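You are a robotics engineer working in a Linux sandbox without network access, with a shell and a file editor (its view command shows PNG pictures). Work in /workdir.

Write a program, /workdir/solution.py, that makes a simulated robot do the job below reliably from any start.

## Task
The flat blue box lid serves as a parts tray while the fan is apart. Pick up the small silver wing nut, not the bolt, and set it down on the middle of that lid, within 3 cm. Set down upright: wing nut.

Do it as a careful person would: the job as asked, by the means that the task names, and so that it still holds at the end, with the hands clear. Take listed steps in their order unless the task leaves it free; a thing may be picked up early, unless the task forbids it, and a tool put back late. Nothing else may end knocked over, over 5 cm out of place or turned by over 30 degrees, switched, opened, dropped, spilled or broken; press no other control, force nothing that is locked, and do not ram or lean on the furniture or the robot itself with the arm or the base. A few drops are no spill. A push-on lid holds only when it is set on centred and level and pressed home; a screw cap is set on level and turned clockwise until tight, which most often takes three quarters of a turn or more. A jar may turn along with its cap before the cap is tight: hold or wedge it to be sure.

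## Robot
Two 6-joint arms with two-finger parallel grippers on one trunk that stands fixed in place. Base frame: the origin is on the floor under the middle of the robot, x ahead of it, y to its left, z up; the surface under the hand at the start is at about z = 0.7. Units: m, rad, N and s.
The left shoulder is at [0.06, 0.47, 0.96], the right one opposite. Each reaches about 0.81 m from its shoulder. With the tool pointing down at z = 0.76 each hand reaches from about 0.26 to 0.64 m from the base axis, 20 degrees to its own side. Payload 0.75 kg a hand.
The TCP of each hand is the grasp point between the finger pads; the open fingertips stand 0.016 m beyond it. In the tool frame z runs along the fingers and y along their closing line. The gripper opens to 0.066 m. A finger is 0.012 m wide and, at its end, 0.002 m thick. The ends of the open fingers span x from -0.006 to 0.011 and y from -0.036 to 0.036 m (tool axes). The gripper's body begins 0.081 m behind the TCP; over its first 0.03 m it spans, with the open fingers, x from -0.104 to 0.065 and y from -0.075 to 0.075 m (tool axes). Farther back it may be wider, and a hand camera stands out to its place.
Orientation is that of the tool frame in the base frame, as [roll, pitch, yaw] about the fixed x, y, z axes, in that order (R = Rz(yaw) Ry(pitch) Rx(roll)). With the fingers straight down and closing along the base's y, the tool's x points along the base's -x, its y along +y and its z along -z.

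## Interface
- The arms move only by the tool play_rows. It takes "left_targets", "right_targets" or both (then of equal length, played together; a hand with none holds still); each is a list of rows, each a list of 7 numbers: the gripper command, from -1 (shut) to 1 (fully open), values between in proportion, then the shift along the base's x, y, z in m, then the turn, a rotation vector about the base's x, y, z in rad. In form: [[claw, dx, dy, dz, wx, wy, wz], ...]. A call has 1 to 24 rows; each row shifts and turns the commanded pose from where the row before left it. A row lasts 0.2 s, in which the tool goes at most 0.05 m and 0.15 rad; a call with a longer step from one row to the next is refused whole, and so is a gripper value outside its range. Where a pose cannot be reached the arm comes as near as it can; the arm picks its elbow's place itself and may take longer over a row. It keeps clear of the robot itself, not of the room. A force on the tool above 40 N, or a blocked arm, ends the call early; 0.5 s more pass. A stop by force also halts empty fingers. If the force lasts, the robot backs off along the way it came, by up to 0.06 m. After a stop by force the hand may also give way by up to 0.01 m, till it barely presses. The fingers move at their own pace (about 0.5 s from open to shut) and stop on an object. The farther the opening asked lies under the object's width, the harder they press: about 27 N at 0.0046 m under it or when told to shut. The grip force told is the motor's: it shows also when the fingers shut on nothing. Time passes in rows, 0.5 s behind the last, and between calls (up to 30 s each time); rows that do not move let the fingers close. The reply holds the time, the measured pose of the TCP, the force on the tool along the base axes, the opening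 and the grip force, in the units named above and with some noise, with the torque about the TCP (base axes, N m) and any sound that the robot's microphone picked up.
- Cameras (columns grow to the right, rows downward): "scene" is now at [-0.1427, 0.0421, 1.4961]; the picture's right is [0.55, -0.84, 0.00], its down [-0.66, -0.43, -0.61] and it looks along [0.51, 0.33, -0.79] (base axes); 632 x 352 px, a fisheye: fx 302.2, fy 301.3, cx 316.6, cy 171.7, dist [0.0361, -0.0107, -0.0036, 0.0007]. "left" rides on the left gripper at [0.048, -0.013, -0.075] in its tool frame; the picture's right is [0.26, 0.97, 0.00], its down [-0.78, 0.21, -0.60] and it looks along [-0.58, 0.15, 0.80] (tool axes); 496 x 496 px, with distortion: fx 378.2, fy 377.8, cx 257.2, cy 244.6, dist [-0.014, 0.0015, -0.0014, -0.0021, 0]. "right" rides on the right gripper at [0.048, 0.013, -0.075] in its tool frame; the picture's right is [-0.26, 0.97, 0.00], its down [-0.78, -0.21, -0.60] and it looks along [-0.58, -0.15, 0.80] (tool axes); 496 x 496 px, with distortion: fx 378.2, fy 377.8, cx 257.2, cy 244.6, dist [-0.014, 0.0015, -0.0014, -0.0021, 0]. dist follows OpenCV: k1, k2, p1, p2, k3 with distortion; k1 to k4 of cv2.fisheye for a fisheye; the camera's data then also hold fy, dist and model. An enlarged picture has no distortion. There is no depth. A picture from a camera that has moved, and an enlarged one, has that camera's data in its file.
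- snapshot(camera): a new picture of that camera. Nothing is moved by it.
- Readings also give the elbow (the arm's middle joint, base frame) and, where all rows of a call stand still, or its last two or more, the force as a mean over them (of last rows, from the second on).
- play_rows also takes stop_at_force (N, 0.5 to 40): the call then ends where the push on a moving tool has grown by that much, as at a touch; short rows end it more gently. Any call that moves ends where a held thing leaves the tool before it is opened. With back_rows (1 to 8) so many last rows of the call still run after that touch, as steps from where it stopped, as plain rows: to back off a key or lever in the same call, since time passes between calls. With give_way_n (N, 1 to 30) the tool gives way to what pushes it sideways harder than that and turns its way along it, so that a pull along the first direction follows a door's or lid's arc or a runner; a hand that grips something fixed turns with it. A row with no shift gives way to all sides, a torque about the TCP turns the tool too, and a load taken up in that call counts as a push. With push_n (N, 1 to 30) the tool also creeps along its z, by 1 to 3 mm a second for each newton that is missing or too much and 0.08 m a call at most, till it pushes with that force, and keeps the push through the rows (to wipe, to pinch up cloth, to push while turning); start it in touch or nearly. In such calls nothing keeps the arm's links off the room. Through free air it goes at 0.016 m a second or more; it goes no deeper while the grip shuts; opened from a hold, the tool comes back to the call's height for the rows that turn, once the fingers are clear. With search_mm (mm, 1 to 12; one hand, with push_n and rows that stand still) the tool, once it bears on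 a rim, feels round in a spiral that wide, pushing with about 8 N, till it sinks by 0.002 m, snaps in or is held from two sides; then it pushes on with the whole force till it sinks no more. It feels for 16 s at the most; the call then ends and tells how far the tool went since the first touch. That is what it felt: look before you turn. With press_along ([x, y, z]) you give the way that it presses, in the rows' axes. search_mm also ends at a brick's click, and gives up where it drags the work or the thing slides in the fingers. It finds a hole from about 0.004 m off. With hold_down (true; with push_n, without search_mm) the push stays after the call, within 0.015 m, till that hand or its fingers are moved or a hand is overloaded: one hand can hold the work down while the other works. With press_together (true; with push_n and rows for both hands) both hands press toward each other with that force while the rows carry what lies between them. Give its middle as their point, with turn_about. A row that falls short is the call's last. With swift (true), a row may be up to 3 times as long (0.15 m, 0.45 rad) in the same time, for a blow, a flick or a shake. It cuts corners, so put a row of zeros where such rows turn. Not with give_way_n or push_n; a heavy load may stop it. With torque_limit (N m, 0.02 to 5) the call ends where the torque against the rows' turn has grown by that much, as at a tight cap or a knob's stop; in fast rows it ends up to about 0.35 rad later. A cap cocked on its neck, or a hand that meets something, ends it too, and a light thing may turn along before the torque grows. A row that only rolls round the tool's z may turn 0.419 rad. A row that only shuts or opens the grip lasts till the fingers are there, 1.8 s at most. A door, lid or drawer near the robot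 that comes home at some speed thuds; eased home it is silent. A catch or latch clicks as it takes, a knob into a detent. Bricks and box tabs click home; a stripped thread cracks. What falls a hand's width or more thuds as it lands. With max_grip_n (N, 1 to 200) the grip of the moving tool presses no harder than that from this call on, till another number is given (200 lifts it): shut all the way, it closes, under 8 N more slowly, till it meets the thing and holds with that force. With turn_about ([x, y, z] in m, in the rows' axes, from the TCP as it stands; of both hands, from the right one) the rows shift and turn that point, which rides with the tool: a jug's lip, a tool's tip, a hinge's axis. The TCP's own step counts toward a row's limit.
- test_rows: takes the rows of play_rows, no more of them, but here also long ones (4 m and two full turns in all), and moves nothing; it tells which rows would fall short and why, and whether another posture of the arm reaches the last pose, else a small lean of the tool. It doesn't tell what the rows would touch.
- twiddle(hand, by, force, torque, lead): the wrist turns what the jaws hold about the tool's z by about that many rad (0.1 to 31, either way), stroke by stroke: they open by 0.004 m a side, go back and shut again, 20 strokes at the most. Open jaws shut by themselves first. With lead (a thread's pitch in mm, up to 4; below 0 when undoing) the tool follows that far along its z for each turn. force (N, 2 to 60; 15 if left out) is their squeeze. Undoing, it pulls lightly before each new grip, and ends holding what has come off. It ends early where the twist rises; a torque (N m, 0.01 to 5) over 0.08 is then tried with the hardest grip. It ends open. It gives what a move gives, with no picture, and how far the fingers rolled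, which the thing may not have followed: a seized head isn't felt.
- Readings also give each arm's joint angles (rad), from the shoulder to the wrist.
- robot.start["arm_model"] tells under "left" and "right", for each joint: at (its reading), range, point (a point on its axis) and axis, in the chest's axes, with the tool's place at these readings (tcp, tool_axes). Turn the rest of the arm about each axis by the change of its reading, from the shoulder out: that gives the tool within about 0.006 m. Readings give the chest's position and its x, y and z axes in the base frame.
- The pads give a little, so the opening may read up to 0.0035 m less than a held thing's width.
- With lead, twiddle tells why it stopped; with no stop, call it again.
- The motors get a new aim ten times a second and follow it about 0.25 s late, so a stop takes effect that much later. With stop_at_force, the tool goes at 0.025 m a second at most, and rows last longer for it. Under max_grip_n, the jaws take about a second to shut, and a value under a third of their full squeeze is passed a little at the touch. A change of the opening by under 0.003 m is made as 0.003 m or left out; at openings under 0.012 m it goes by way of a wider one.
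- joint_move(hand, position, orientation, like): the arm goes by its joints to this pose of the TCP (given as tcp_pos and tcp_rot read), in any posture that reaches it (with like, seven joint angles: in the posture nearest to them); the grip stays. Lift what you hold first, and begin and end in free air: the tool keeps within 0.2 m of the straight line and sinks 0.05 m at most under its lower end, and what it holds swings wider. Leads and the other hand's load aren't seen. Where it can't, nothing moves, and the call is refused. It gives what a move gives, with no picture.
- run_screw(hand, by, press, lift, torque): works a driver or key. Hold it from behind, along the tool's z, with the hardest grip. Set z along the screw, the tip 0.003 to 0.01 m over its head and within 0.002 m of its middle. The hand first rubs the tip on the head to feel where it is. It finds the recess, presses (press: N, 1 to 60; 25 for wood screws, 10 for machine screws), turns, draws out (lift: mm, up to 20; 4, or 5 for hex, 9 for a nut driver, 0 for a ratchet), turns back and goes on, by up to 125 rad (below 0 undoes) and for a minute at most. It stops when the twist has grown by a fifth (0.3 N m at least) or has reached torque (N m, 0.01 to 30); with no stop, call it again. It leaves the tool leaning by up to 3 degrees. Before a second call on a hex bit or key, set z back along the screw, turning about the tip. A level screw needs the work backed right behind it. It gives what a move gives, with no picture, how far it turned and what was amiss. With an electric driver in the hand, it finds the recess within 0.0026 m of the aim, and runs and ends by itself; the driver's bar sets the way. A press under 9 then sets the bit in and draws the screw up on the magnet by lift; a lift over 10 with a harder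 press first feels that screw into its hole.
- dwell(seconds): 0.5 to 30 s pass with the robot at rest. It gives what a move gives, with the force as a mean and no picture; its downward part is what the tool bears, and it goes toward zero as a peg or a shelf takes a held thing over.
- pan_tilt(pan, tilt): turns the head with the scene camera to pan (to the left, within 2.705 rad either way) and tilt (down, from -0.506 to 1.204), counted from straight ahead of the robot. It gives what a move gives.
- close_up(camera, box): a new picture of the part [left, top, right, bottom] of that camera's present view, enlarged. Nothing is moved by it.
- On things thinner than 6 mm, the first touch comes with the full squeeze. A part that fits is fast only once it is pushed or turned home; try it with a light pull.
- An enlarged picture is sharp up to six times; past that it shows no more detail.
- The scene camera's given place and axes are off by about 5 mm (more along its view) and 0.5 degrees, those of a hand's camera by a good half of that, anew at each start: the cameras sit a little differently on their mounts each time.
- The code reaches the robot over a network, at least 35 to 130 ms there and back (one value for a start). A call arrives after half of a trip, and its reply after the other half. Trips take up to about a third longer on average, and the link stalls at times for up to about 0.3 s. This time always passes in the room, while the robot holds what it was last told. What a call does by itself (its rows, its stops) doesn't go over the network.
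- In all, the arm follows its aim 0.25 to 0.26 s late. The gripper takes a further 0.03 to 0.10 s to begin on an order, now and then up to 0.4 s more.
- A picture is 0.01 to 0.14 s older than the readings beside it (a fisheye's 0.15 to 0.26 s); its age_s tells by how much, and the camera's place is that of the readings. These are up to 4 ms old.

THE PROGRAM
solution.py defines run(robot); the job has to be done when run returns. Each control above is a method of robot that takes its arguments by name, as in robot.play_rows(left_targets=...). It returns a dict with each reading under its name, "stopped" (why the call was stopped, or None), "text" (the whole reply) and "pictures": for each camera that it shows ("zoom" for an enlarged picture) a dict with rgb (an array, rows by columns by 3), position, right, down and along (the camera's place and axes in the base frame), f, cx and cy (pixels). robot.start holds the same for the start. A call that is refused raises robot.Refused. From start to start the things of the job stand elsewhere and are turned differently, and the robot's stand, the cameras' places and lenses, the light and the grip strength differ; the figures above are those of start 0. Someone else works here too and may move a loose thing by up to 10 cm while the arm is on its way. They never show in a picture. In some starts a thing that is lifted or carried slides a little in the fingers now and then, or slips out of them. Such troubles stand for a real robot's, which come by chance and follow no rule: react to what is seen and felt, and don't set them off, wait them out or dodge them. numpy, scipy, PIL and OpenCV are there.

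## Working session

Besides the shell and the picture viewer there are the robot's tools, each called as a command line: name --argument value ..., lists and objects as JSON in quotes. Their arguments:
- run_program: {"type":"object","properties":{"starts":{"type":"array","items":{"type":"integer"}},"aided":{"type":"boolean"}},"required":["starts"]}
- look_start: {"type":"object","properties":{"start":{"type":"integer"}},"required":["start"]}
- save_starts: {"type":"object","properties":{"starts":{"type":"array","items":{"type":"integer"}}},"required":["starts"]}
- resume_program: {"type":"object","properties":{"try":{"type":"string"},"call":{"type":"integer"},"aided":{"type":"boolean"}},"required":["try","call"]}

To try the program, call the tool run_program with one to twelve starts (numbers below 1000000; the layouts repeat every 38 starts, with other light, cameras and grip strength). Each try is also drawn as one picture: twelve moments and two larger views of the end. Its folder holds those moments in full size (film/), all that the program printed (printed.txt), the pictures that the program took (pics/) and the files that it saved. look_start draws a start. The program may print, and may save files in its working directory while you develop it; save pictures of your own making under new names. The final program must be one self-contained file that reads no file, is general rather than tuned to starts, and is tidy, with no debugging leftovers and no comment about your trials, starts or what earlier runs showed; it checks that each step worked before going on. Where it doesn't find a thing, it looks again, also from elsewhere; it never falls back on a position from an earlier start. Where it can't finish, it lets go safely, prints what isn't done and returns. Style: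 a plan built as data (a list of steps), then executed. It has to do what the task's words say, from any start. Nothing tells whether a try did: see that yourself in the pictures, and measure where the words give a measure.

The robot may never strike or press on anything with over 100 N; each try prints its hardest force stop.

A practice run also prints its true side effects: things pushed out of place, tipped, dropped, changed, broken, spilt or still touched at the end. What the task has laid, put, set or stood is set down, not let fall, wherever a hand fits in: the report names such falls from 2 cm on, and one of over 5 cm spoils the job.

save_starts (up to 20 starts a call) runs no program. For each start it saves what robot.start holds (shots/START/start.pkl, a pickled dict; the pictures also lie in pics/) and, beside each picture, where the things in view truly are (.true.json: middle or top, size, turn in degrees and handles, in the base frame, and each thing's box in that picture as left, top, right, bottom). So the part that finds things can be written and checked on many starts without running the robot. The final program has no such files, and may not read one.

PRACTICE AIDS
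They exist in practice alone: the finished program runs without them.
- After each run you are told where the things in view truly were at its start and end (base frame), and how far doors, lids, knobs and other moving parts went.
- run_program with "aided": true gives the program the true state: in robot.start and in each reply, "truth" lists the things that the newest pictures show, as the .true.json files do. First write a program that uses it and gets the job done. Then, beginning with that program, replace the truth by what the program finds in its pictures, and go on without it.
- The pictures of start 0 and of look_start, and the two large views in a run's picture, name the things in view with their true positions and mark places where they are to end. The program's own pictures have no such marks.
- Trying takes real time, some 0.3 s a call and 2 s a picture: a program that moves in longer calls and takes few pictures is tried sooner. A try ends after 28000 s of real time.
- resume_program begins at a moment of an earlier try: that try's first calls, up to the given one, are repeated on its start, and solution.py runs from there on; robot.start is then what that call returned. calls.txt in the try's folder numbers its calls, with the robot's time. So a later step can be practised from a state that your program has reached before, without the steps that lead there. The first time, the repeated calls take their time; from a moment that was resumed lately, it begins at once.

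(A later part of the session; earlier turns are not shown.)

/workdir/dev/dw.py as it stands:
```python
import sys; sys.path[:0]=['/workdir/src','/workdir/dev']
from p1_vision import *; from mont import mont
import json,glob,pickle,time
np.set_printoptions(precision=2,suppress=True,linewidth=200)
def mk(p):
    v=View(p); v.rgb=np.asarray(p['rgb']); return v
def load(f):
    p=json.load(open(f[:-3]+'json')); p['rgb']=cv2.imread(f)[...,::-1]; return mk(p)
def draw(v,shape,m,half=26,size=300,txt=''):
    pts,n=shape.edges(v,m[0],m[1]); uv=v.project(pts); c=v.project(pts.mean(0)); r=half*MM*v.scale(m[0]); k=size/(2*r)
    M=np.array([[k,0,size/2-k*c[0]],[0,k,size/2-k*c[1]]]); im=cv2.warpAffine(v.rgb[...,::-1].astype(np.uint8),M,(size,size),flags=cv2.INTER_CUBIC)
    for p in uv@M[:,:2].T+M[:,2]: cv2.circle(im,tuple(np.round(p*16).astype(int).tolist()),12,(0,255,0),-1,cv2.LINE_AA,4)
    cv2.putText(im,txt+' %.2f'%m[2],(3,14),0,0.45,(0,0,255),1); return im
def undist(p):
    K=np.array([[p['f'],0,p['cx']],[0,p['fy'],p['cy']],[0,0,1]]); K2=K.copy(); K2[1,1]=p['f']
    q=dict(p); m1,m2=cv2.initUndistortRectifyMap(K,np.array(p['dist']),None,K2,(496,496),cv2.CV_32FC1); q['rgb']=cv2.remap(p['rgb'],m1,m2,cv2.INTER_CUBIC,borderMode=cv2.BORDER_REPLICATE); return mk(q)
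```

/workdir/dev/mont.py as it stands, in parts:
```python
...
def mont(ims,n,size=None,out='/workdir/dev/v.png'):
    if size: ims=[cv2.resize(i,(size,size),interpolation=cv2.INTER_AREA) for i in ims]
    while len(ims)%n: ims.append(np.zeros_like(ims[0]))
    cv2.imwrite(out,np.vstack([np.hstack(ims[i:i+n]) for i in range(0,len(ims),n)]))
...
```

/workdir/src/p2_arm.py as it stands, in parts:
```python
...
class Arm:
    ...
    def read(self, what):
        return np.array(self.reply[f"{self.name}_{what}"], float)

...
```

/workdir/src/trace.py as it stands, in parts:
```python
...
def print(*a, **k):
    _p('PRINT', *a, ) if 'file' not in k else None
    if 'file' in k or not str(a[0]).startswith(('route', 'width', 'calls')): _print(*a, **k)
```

View /workdir/runs/014_start4/pics/024_zoom.png

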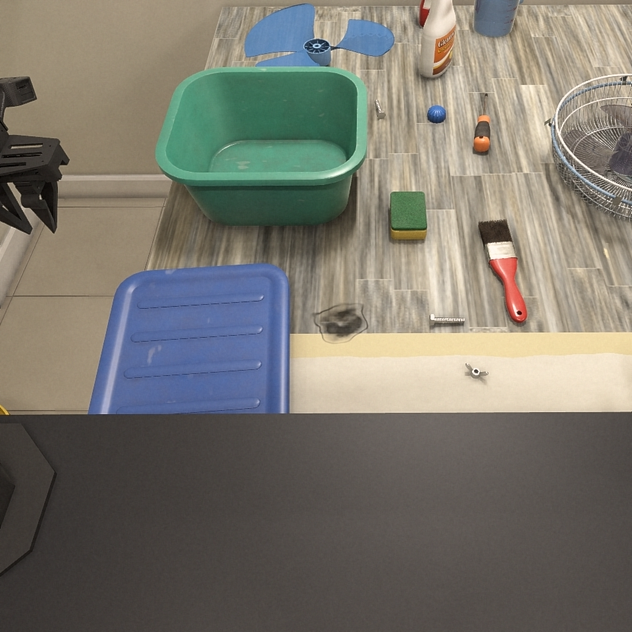

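View /workdir/runs/014_start4/film.png

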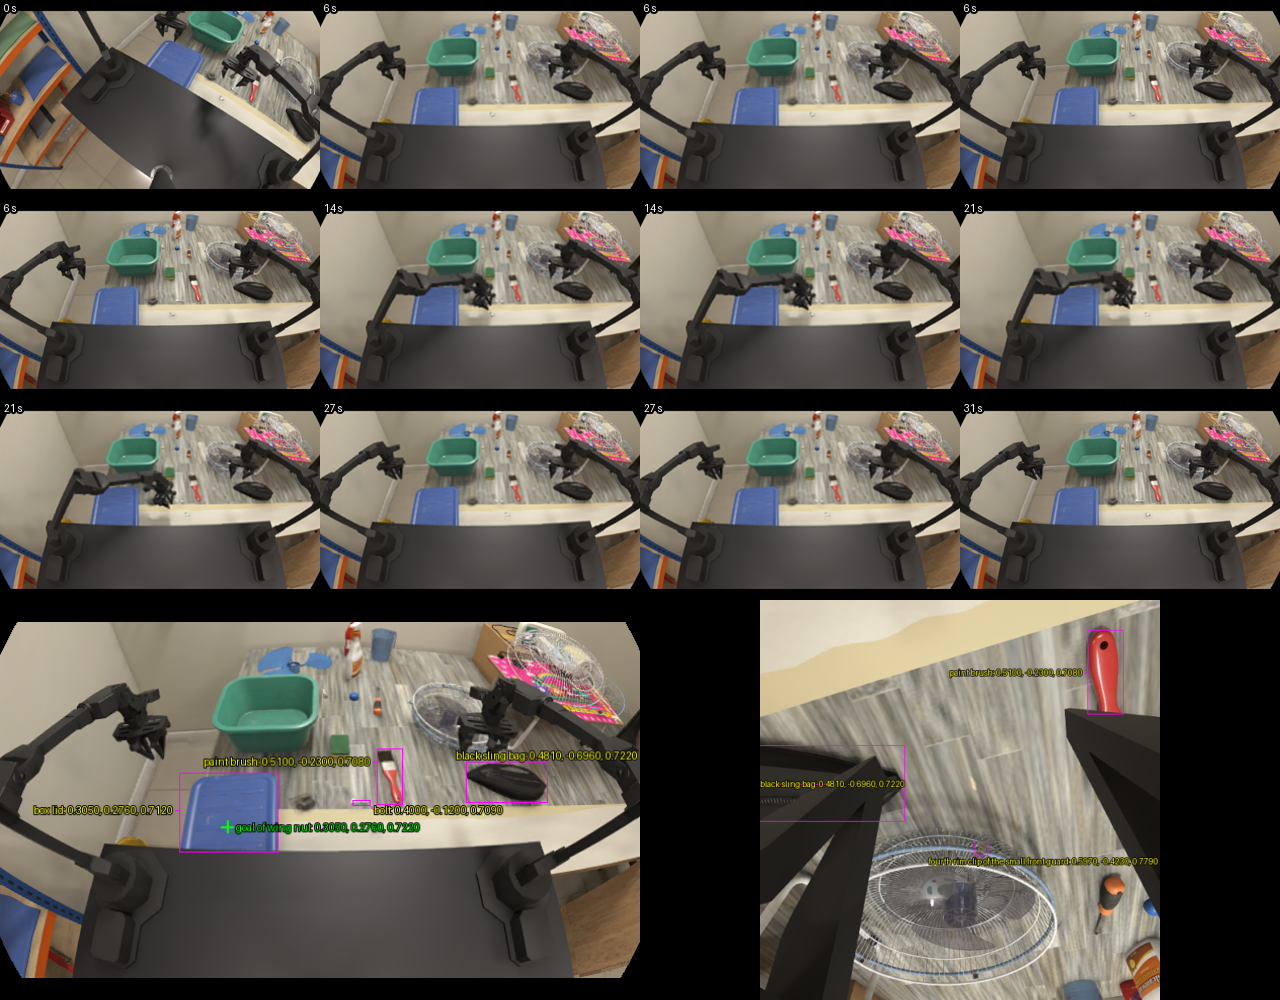

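```bash
cd /workdir; python3 - <<'E'
import glob,re
for d in sorted(glob.glob('runs/01[234]_*')):
    L=open(d+'/trace.txt').read().split('\n'); step='';last=None
    for i,l in enumerate(L):
        if l.startswith('=='): step=l
        m=re.search(r'true box lid \[(\S+), (\S+),',l)
        if m:
            p=(float(m[1]),float(m[2]))
            if last and abs(p[0]-last[0])+abs(p[1]-last[1])>0.0015: print(d[5:],step,last,p)
            last=p
E
awk '/put the fingers/{c++} c==2' runs/014_start26/trace.txt | head -40
```

```text
013_start14 == let go and withdraw #49 (0.34, 0.038) (0.339, 0.036)
014_start16 == let go and withdraw #51 (0.407, 0.108) (0.409, 0.114)
014_start16 == let go and withdraw #102 (0.409, 0.114) (0.409, 0.11)
014_start17 == let go and withdraw #51 (0.361, 0.15) (0.362, 0.149)
014_start25 == let go and withdraw #99 (0.432, 0.089) (0.435, 0.088)
014_start26 == grip the hub #86 (0.464, 0.052) (0.471, 0.048)
014_start26 == carry the wing nut over the lid #87 (0.471, 0.048) (0.473, 0.05)
014_start30 == grip the hub #98 (0.454, 0.122) (0.45, 0.123)
014_start7 == let go and withdraw #47 (0.353, 0.161) (0.351, 0.162)
== put the fingers round the hub #67
      #68 l n2 tip [306.2  12.1  23.1] w 29.9 F [-10.   16.1   6.2] t 65.5  
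      #69 l n2 tip [306.4  12.   21.6] w 29.9 F [ 2.7 -2.2  7. ] t 66.5  
      #70 l n2 tip [306.2  12.   21.5] w 30.2 F [ 13.  -15.5  -5. ] t 67.4  
      #71 l n2 tip [305.   11.7  21.7] w 29.9 F [ 16.  -20.5  -7.1] t 68.4  
   #72 nut 0.58 [301.7   7.7  25.6] yaw 29 tilt 2.5 px/mm 5.6 cpu 0.3 ([0.303, 0.008, 0.729], 28.0, 0)
      #73 l n2 tip [304.   10.7  21.5] w 30.4 F [ 3.8 -5.8 11.6] t 69.7  
      #74 l n2 tip [304.1  10.8  21.5] w 30.4 F [  8.9 -14.4  11.8] t 70.7  
      #75 l n2 tip [304.   10.8  21.6] w 30.4 F [  7.9 -14.9  12.7] t 71.6  
      #76 l n2 tip [304.1  10.7  21.6] w 30.4 F [  7.7 -14.   14.1] t 72.6  
      #77 l n2 tip [304.1  10.7  21.6] w 30.4 F [  7.6 -15.   13.7] t 73.5  
      #78 l n2 tip [304.1  10.7  21.6] w 30.4 F [  7.  -15.4  15. ] t 74.5  
   #79 nut 0.58 [302.    7.5  25.8] yaw 29 tilt 2.3 px/mm 5.7 cpu 0.4 ([0.303, 0.008, 0.729], 28.0, 0)
      #80 l n2 tip [304.   10.8  21.7] w 30.4 F [  6.8 -15.6  15.9] t 75.8  
      #81 l n2 tip [304.   10.7  21.7] w 30.2 F [  4.2 -16.9  14.8] t 76.8  
      #82 l n2 tip [304.   10.8  21.7] w 30.2 F [  5.4 -17.3  15.6] t 77.7  
      #83 l n2 tip [304.1  11.1  21.7] w 29.9 F [-3.9 -4.4 15.7] t 78.8  
      #84 l n2 tip [304.5  11.3  21.8] w 29.9 F [-6.9 -3.6 18.5] t 79.7  
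      #85 l n2 tip [305.4  11.9  21.7] w 29.9 F [-7.  -1.2 18.1] t 80.7  
                     true wing nut [0.304, 0.008, 0.729] 28.0 0
                     true box lid [0.464, 0.052, 0.712] -7.0 0
   #86 nut 0.57 [303.    8.1  26.5] yaw 29 tilt 1.9 px/mm 5.7 cpu 0.3 ([0.304, 0.008, 0.729], 28.0, 0)
== grip the hub #86
      #87 l n1 tip [308.5  14.2  21.5] w 11.7 F [-3.3 -4.2 17.8] t 82.0  
                     true wing nut [0.306, 0.012, 0.729] 29.0 4
                     true box lid [0.471, 0.048, 0.712] -6.0 0
PRINT width 11.7 bias [12.4 13.4  0. ]
== carry the wing nut over the lid #87
      #88 l n4 tip [311.9  27.8  24.1] w 11.7 F [-0.6 -1.2 -6. ] t 83.4  
                     true wing nut [0.31, 0.024, 0.732] 28.0 1
                     true box lid [0.473, 0.05, 0.712] -6.0 0
      #89 l n2 tip [313.5  15.   41.5] w 11.7 F [-6.8  7.5 -4.6] t 84.3  
                     true wing nut [0.312, 0.012, 0.749] 28.0 1
      #90 l n2 tip [308.6  15.2  38.5] w 11.7 F [ 15.  -20.3  -6.8] t 85.3  
                     true wing nut [0.307, 0.012, 0.746] 28.0 1
      #91 l n2 tip [307.5  13.1  42.7] w 11.7 F [-3.2  7.7 -6.4] t 86.2  
                     true wing nut [0.306, 0.01, 0.75] 28.0 1
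      #92 l n6 tip [356.6  30.3  39. ] w 11.7 F [-10.4  12.1   3.1] t 88.0  
                     true wing nut [0.355, 0.027, 0.747] 54.0 1
      #93 l n6 tip [411.9  43.9  45.3] w 11.7 F [-16.1  16.8   4.2] t 89.8  
```

```bash
cd /workdir; python3 - <<'E'
import glob,re
for d in sorted(glob.glob('runs/01[34]_*')):
    t=open(d+'/trace.txt').read()
    for seg in re.findall(r'== put the fingers.*?== carry',t,re.S):
        rows=re.findall(r'#\d+ (\w) n\d+ tip \[ *(\S+) +(\S+) +(\S+?) *\] w (\S+) F \[ *(\S+) +(\S+) +(\S+?) *\]',seg)
        nz=re.findall(r'nut \S+ \[ *\S+ +\S+ +(\S+?) *\] yaw \S+ tilt (\S+)',seg)
        print(d[5:],rows[0][0],' '.join('%s/%s'%(r[3],r[7]) for r in rows),'| nut z',' '.join(n[0] for n in nz),'tilt',nz[-1][1])
E
```

```text
013_start14 r 0.4/10.4 0.4/10.7 | nut z -6.2 tilt 0.3
013_start22 r 3.3/4.5 2.8/7.3 | nut z -0.4 tilt 0.6
013_start23 l 9.1/6.3 7.7/-7.4 7.6/-9.3 7.9/6.3 9.4/6. 10.1/4.4 7.5/-7.7 7.5/-8.7 11.7/-2.9 8.8/4.2 7.9/6.5 9.2/-5.4 8./6. 8.2/6.9 | nut z 12. 11.5 tilt 1.4
013_start3 r 5.7/13.5 5.6/12.3 5.6/12.8 5.5/12.4 5.5/14.8 5.5/14.1 5.6/16.7 5.8/-1.1 6.8/-1.4 5.4/12.4 5.3/10.8 6.9/-2.3 6.3/-5.1 6.3/-5. 60.3/-8. 237.1/-9.9 259.1/-5. 181.4/-1.1 267.1/3.3 150.3/1.5 62.7/4.9 64.6/3.5 32.5/3.2 14.7/4.4 5.8/5.8 5.7/6. | nut z -0.2 -2. 0.4 0.7 0. 19.3 0.2 0.1 0.8 -0.5 -1. -1.7 -1.7 -1.4 tilt 1.6
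013_start33 r 9.2/7.7 7.5/9.7 7.5/6.8 | nut z 3.5 tilt 1.4
013_start5 l 12.1/7.8 5.2/4.3 5.2/6.7 5.2/-8.8 9./-2.9 6.2/-5.7 5./-8.4 4.5/-0.4 | nut z 3.1 3.2 tilt 1.3
013_start6 r 4./12. 3.9/11. 3.6/-7.5 3.7/-2.3 | nut z -0.1 tilt 3.5
013_start8 r 0.5/6.6 0.3/8.1 | nut z -4.8 tilt 0.6
013_start9 r 2.4/9.4 2.4/8.9 | nut z -1.5 tilt 0.6
014_start15 r 0.8/8.5 0.8/-9.4 0.9/-9.4 1.3/5.1 1.5/5.7 | nut z -1.2 tilt 2.1
014_start15 l 23.8/5.8 21.5/-4.7 21.3/-4.9 21.3/0.4 | nut z 19.1 tilt 0.5
014_start16 r 2./10.3 1.6/8.2 | nut z 0.6 tilt 2.5
014_start16 l 23.2/5.1 22.7/6.5 22.9/-4.7 22.9/-4.3 22.8/-3.1 22.7/-1.2 22.6/-2.3 22.6/0.3 | nut z 23.8 tilt 3.4
014_start17 r 0.2/7.6 0.1/7.1 | nut z 1.4 tilt 0.9
014_start17 l 22.2/5.5 19.3/-6. 19.3/-0.3 | nut z 19.9 tilt 2.4
014_start25 r 2.7/7.1 3./4.8 2.3/6.1 2.6/5.5 | nut z 2. tilt 2.0
014_start25 l 19.3/6.9 19.3/7.3 19.3/-5.1 19.3/-3.5 19.1/8.3 19.1/8.7 19.1/9.9 18.2/9. | nut z 15.9 tilt 6.2
014_start26 r 1.6/6.4 1./5.6 1./6.9 1./10. 0.9/8.7 1./9.3 1./10.5 0.6/10.3 | nut z -1.4 tilt 1.5
014_start26 l 23.1/6.2 21.6/7. 21.5/-5. 21.7/-7.1 21.5/11.6 21.5/11.8 21.6/12.7 21.6/14.1 21.6/13.7 21.6/15. 21.7/15.9 21.7/14.8 21.7/15.6 21.7/15.7 21.8/18.5 21.7/18.1 21.5/17.8 | nut z 25.6 25.8 26.5 tilt 1.9
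014_start30 r 1./6.9 0.8/5.8 | nut z 6.3 tilt 1.4
014_start30 l 19.5/7.5 19.3/7.9 19.8/-6.3 19.6/-4.4 19.7/5.6 19.4/8. 19.7/-1.9 19.7/-4.8 19.5/-4.4 19.8/-2.9 19.7/8.2 19.6/10.3 19.7/10.9 19.6/13.2 19.5/14. 19.5/16.3 19.4/16.9 19.4/16.5 19.5/14.2 | nut z 20. 19.4 19.5 tilt 4.3
014_start34 r 3.8/8.8 1.5/6.7 1.5/4.9 | nut z -9.4 -9.3 tilt 1.2
014_start34 l 23.7/5.7 21./-8. 24.2/-8. 22.2/-7. 24.3/-7.3 23.3/-7.7 26.2/-8.5 26.9/-7.9 25.4/-7.5 25.3/4.5 24.5/4.6 24.3/5. 23./3.7 23.1/-9.2 25.6/-6. 21.6/-7.2 22.8/4.5 22.3/4.4 23.7/-8.3 25.7/3.3 24.8/-7.4 25./-2.2 | nut z 20. 18.8 17.7 19. 19.7 tilt 1.5
014_start35 l 3.2/6.4 3.1/7.6 | nut z 1.8 tilt 0.5
014_start7 l 8.1/9. 8.1/9.5 7.7/6.8 | nut z 6.7 tilt 2.5
014_start9 r 2.9/9. 4.3/-9. 4.6/-13.1 3.7/5. 3.3/6.5 | nut z 0.2 tilt 1.1
014_start9 l 20.5/5.6 20.1/6.4 20.6/-8. 20.8/-2.7 | nut z 20.6 tilt 1.9
```

```bash
cd /workdir; python3 - <<'E'
import glob,re,pickle,numpy as np
from scipy.spatial.transform import Rotation
np.set_printoptions(precision=1,suppress=True,linewidth=200)
TIP=np.array([3.7,0,16])/1000
for d in sorted(glob.glob('runs/01[234]_*')):
    log=pickle.load(open(d+'/log.pkl','rb')); out=[];cur=None
    for k,kw,r in log:
        if k!='play_rows': continue
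        h='left' if 'left_targets' in kw else 'right'
        claw=kw[h+'_targets'][-1][0]
        t=[x for x in r.get('truth',[]) or [] if x.get('name')=='wing nut']
        if claw==-1:
            if cur is None: cur=[]; out.append(cur)
            if t:
                R=Rotation.from_euler('xyz',r[h+'_tcp_rot']).as_matrix(); tip=r[h+'_tcp_pos']+R@TIP
                cur.append(((t[0]['centre'][2]-tip[2])*1000,t[0]['tilt'],r[h+'_gripper_width']*1000))
        else: cur=None
    for c in out:
        c=np.array(c)
        if len(c): print(d[5:],'dz',' '.join('%.0f'%x for x in c[:,0]),'| tilt max',c[:,1].max(),'last',c[-1,1],'w %.1f-%.1f'%(c[:,2].min(),c[:,2].max()))
E
```

```text
012_start1 dz 8 7 8 8 8 9 9 8 8 8 8 8 8 8 8 8 | tilt max 2.0 last 2.0 w 11.5-11.8
012_start1 dz 8 9 8 8 6 6 6 6 6 6 6 6 6 6 6 6 6 6 6 | tilt max 2.0 last 0.0 w 11.5-11.5
012_start12 dz 8 8 5 5 5 5 6 5 6 6 6 6 6 6 6 6 6 6 6 6 6 | tilt max 4.0 last 1.0 w 11.6-11.6
013_start14 dz 10 9 10 10 9 9 10 10 10 10 10 10 10 10 10 10 10 10 10 10 10 10 10 | tilt max 1.0 last 1.0 w 11.8-11.8
013_start22 dz 7 6 7 7 7 7 8 7 9 8 9 8 8 8 9 8 8 8 8 8 8 8 | tilt max 1.0 last 1.0 w 11.7-11.7
013_start23 dz 2 1 1 1 1 2 2 3 3 3 3 4 3 3 3 3 3 3 3 3 3 3 3 3 | tilt max 1.0 last 0.0 w 11.5-11.5
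013_start3 dz 4 2 3 3 4 4 4 4 4 4 5 5 4 4 4 5 4 4 4 | tilt max 2.0 last 2.0 w 11.9-12.1
013_start33 dz 3 3 4 4 4 2 3 4 5 4 5 4 4 4 4 4 5 4 5 5 5 5 5 | tilt max 4.0 last 4.0 w 11.5-11.5
013_start5 dz 5 5 5 6 6 7 8 9 8 9 8 8 8 8 9 8 8 8 9 8 8 8 8 | tilt max 6.0 last 3.0 w 11.3-12.9
013_start6 dz 6 5 5 4 4 5 5 7 7 7 7 7 7 7 7 7 7 7 6 6 7 7 8 7 7 | tilt max 6.0 last 3.0 w 11.5-11.8
013_start8 dz 10 9 10 8 8 8 7 7 6 7 7 7 6 7 6 7 7 6 | tilt max 2.0 last 1.0 w 11.6-11.6
013_start9 dz 8 7 7 5 5 5 6 6 6 7 6 6 6 7 6 | tilt max 2.0 last 1.0 w 11.6-11.6
014_start15 dz 9 8 8 7 7 7 7 8 7 7 7 7 7 7 7 | tilt max 3.0 last 3.0 w 11.7-11.7
014_start15 dz 8 7 7 5 5 6 5 5 5 6 6 6 6 6 6 5 5 5 5 | tilt max 2.0 last 2.0 w 11.7-12.5
014_start16 dz 8 8 8 8 7 7 6 6 6 6 6 7 7 6 6 6 6 6 | tilt max 4.0 last 4.0 w 11.5-11.5
014_start16 dz 6 7 7 7 7 6 8 7 7 7 7 7 7 7 6 7 7 7 7 7 | tilt max 3.0 last 3.0 w 11.5-11.5
014_start17 dz 10 9 10 10 10 10 10 10 10 11 10 10 10 11 10 10 10 10 10 10 | tilt max 0.0 last 0.0 w 11.7-11.7
014_start17 dz 10 10 11 9 10 9 10 9 9 9 9 10 9 9 10 9 9 9 9 | tilt max 2.0 last 1.0 w 11.7-11.7
014_start25 dz 7 7 7 7 7 7 7 7 7 7 7 7 7 7 7 7 7 7 | tilt max 2.0 last 1.0 w 11.8-11.8
014_start25 dz 12 12 12 12 12 12 13 13 13 12 12 12 13 13 12 12 12 13 12 12 | tilt max 9.0 last 7.0 w 11.8-11.8
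014_start26 dz 9 9 10 10 9 8 9 9 8 8 8 9 8 9 8 8 8 8 8 | tilt max 3.0 last 2.0 w 11.4-12.2
014_start26 dz 7 8 8 8 7 8 7 7 7 8 7 7 7 7 7 7 7 8 7 7 7 7 | tilt max 4.0 last 1.0 w 11.7-11.7
014_start30 dz 9 9 9 9 4 5 5 5 5 5 5 5 5 5 5 | tilt max 2.0 last 2.0 w 11.5-12.2
014_start30 dz 9 10 10 9 8 7 8 8 8 8 8 8 8 8 8 8 8 8 8 8 8 | tilt max 4.0 last 2.0 w 11.5-12.2
014_start31 dz 12 | tilt max 0.0 last 0.0 w 19.7-19.7
014_start34 dz 9 8 7 7 6 5 5 4 5 5 6 6 5 5 5 5 5 5 5 | tilt max 3.0 last 2.0 w 11.6-11.6
014_start34 dz 4 4 4 4 4 4 5 4 4 4 4 4 4 4 5 5 4 | tilt max 1.0 last 1.0 w 11.6-11.6
014_start35 dz 7 6 6 7 2 2 3 3 3 4 4 3 4 4 4 3 3 3 4 4 4 | tilt max 3.0 last 0.0 w 11.2-11.7
014_start7 dz 2 2 2 2 2 2 3 3 3 4 3 3 4 3 4 3 4 3 3 3 3 3 | tilt max 2.0 last 0.0 w 11.6-11.6
014_start9 dz 7 6 7 7 6 7 7 7 7 8 7 7 7 7 7 7 7 7 7 7 7 7 7 | tilt max 1.0 last 1.0 w 11.6-11.6
014_start9 dz 8 8 8 9 9 9 8 8 8 8 8 9 8 8 8 8 9 8 | tilt max 3.0 last 1.0 w 11.6-11.6
```

```bash
cd /workdir/dev; cat > b4.py <<'E'
from dw import *
import re,os
E1=[];E2=[];R=[]
for d in sorted(glob.glob('../runs/01[34]_*')):
    t=open(d+'/trace.txt').read()
    eye=None
    for f in sorted(glob.glob(d+'/pics/*_scene.json'))[1:2]: eye=np.array(json.load(open(f))['position'])
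    for m in re.finditer(r'lid \S+ \[ *(\S+) +(\S+) +(\S+?) *\] \[(\S+), (\S+), \S+\]\n== find the wing nut #\d+\n +#\d+ nut (\S+) \[ *(\S+) +(\S+) +(\S+?) *\].*\(\[(\S+), (\S+), (\S+)\]',t):
        v=[float(x) for x in m.groups()]
        if v[5]<0.38: continue
        lid=np.array(v[:3])/1e3+[0,0,.7]; tl=np.array(v[3:5]); nut=np.array(v[6:9])/1e3+[0,0,.7]; tn=np.array(v[9:11]); fl=.019*(v[11]>.72)
        pr=lambda p,z: (eye+(p-eye)*(z-eye[2])/(p[2]-eye[2]))[:2]
        l2=pr(lid+[0,0,.019],.719); n2=pr(nut,.7+fl); n1=pr(nut,lid[2]+fl)
        R.append([fl>0,*(lid[:2]-tl),*(l2-tl),*(nut[:2]-lid[:2]-tn+tl),*(n1-lid[:2]-tn+tl),*(n2-l2-tn+tl),lid[2]-.7])
R=np.array(R)
for on in (0,1):
    r=R[R[:,0]==on][:,1:]*1e3; print('on lid' if on else 'table',len(r),'cols: lidfit lidnom | rel old, rel fitz, rel nom | z'); print(' mean',r.mean(0));print(' std ',r.std(0)); print(' max ',abs(r).max(0))
E
python3 b4.py
```

```text
table 32 cols: lidfit lidnom | rel old, rel fitz, rel nom | z
 mean [-0.67 -0.63  2.15  0.36  4.42 -1.3  -0.22  0.3  -0.65 -1.52  4.01]
 std  [5.5  7.55 5.54 7.72 3.38 1.67 2.22 1.23 2.08 2.76 4.62]
 max  [13.5  15.2  11.1  15.8  14.1   4.    4.98  3.21  6.81  5.87 16.1 ]
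on lid 25 cols: lidfit lidnom | rel old, rel fitz, rel nom | z
 mean [-2.28  0.05  0.51  0.74  4.1  -0.02 -0.23 -0.72 -0.45 -0.9   3.79]
 std  [6.45 6.97 6.34 7.16 4.14 1.18 1.89 0.89 1.75 0.92 4.44]
 max  [13.1  15.4  11.1  15.95 13.1   3.5   3.45  2.12  3.52  2.31 16.1 ]
```

```bash
cd /workdir/dev; cp -r ../src ../dev/src_v1; cat > b5.py <<'E'
from dw import *
ims=[]
for d in sorted(glob.glob('../runs/014_*'))[:12]:
    v=load(d+'/pics/006_zoom.png')
    g=cv2.GaussianBlur(v.shade,(0,0),1.0)
    e=np.hypot(cv2.Sobel(g,cv2.CV_32F,1,0,scale=1/8),cv2.Sobel(g,cv2.CV_32F,0,1,scale=1/8)).max(axis=2)
    a=np.vstack([v.rgb[170:430,70:560,::-1],cv2.applyColorMap((e*255/0.2).clip(0,255).astype(np.uint8),cv2.COLORMAP_JET)[170:430,70:560]])
    ims.append(a)
mont(ims[:6],3)
E
python3 b5.py
```

```text
(no output)
```

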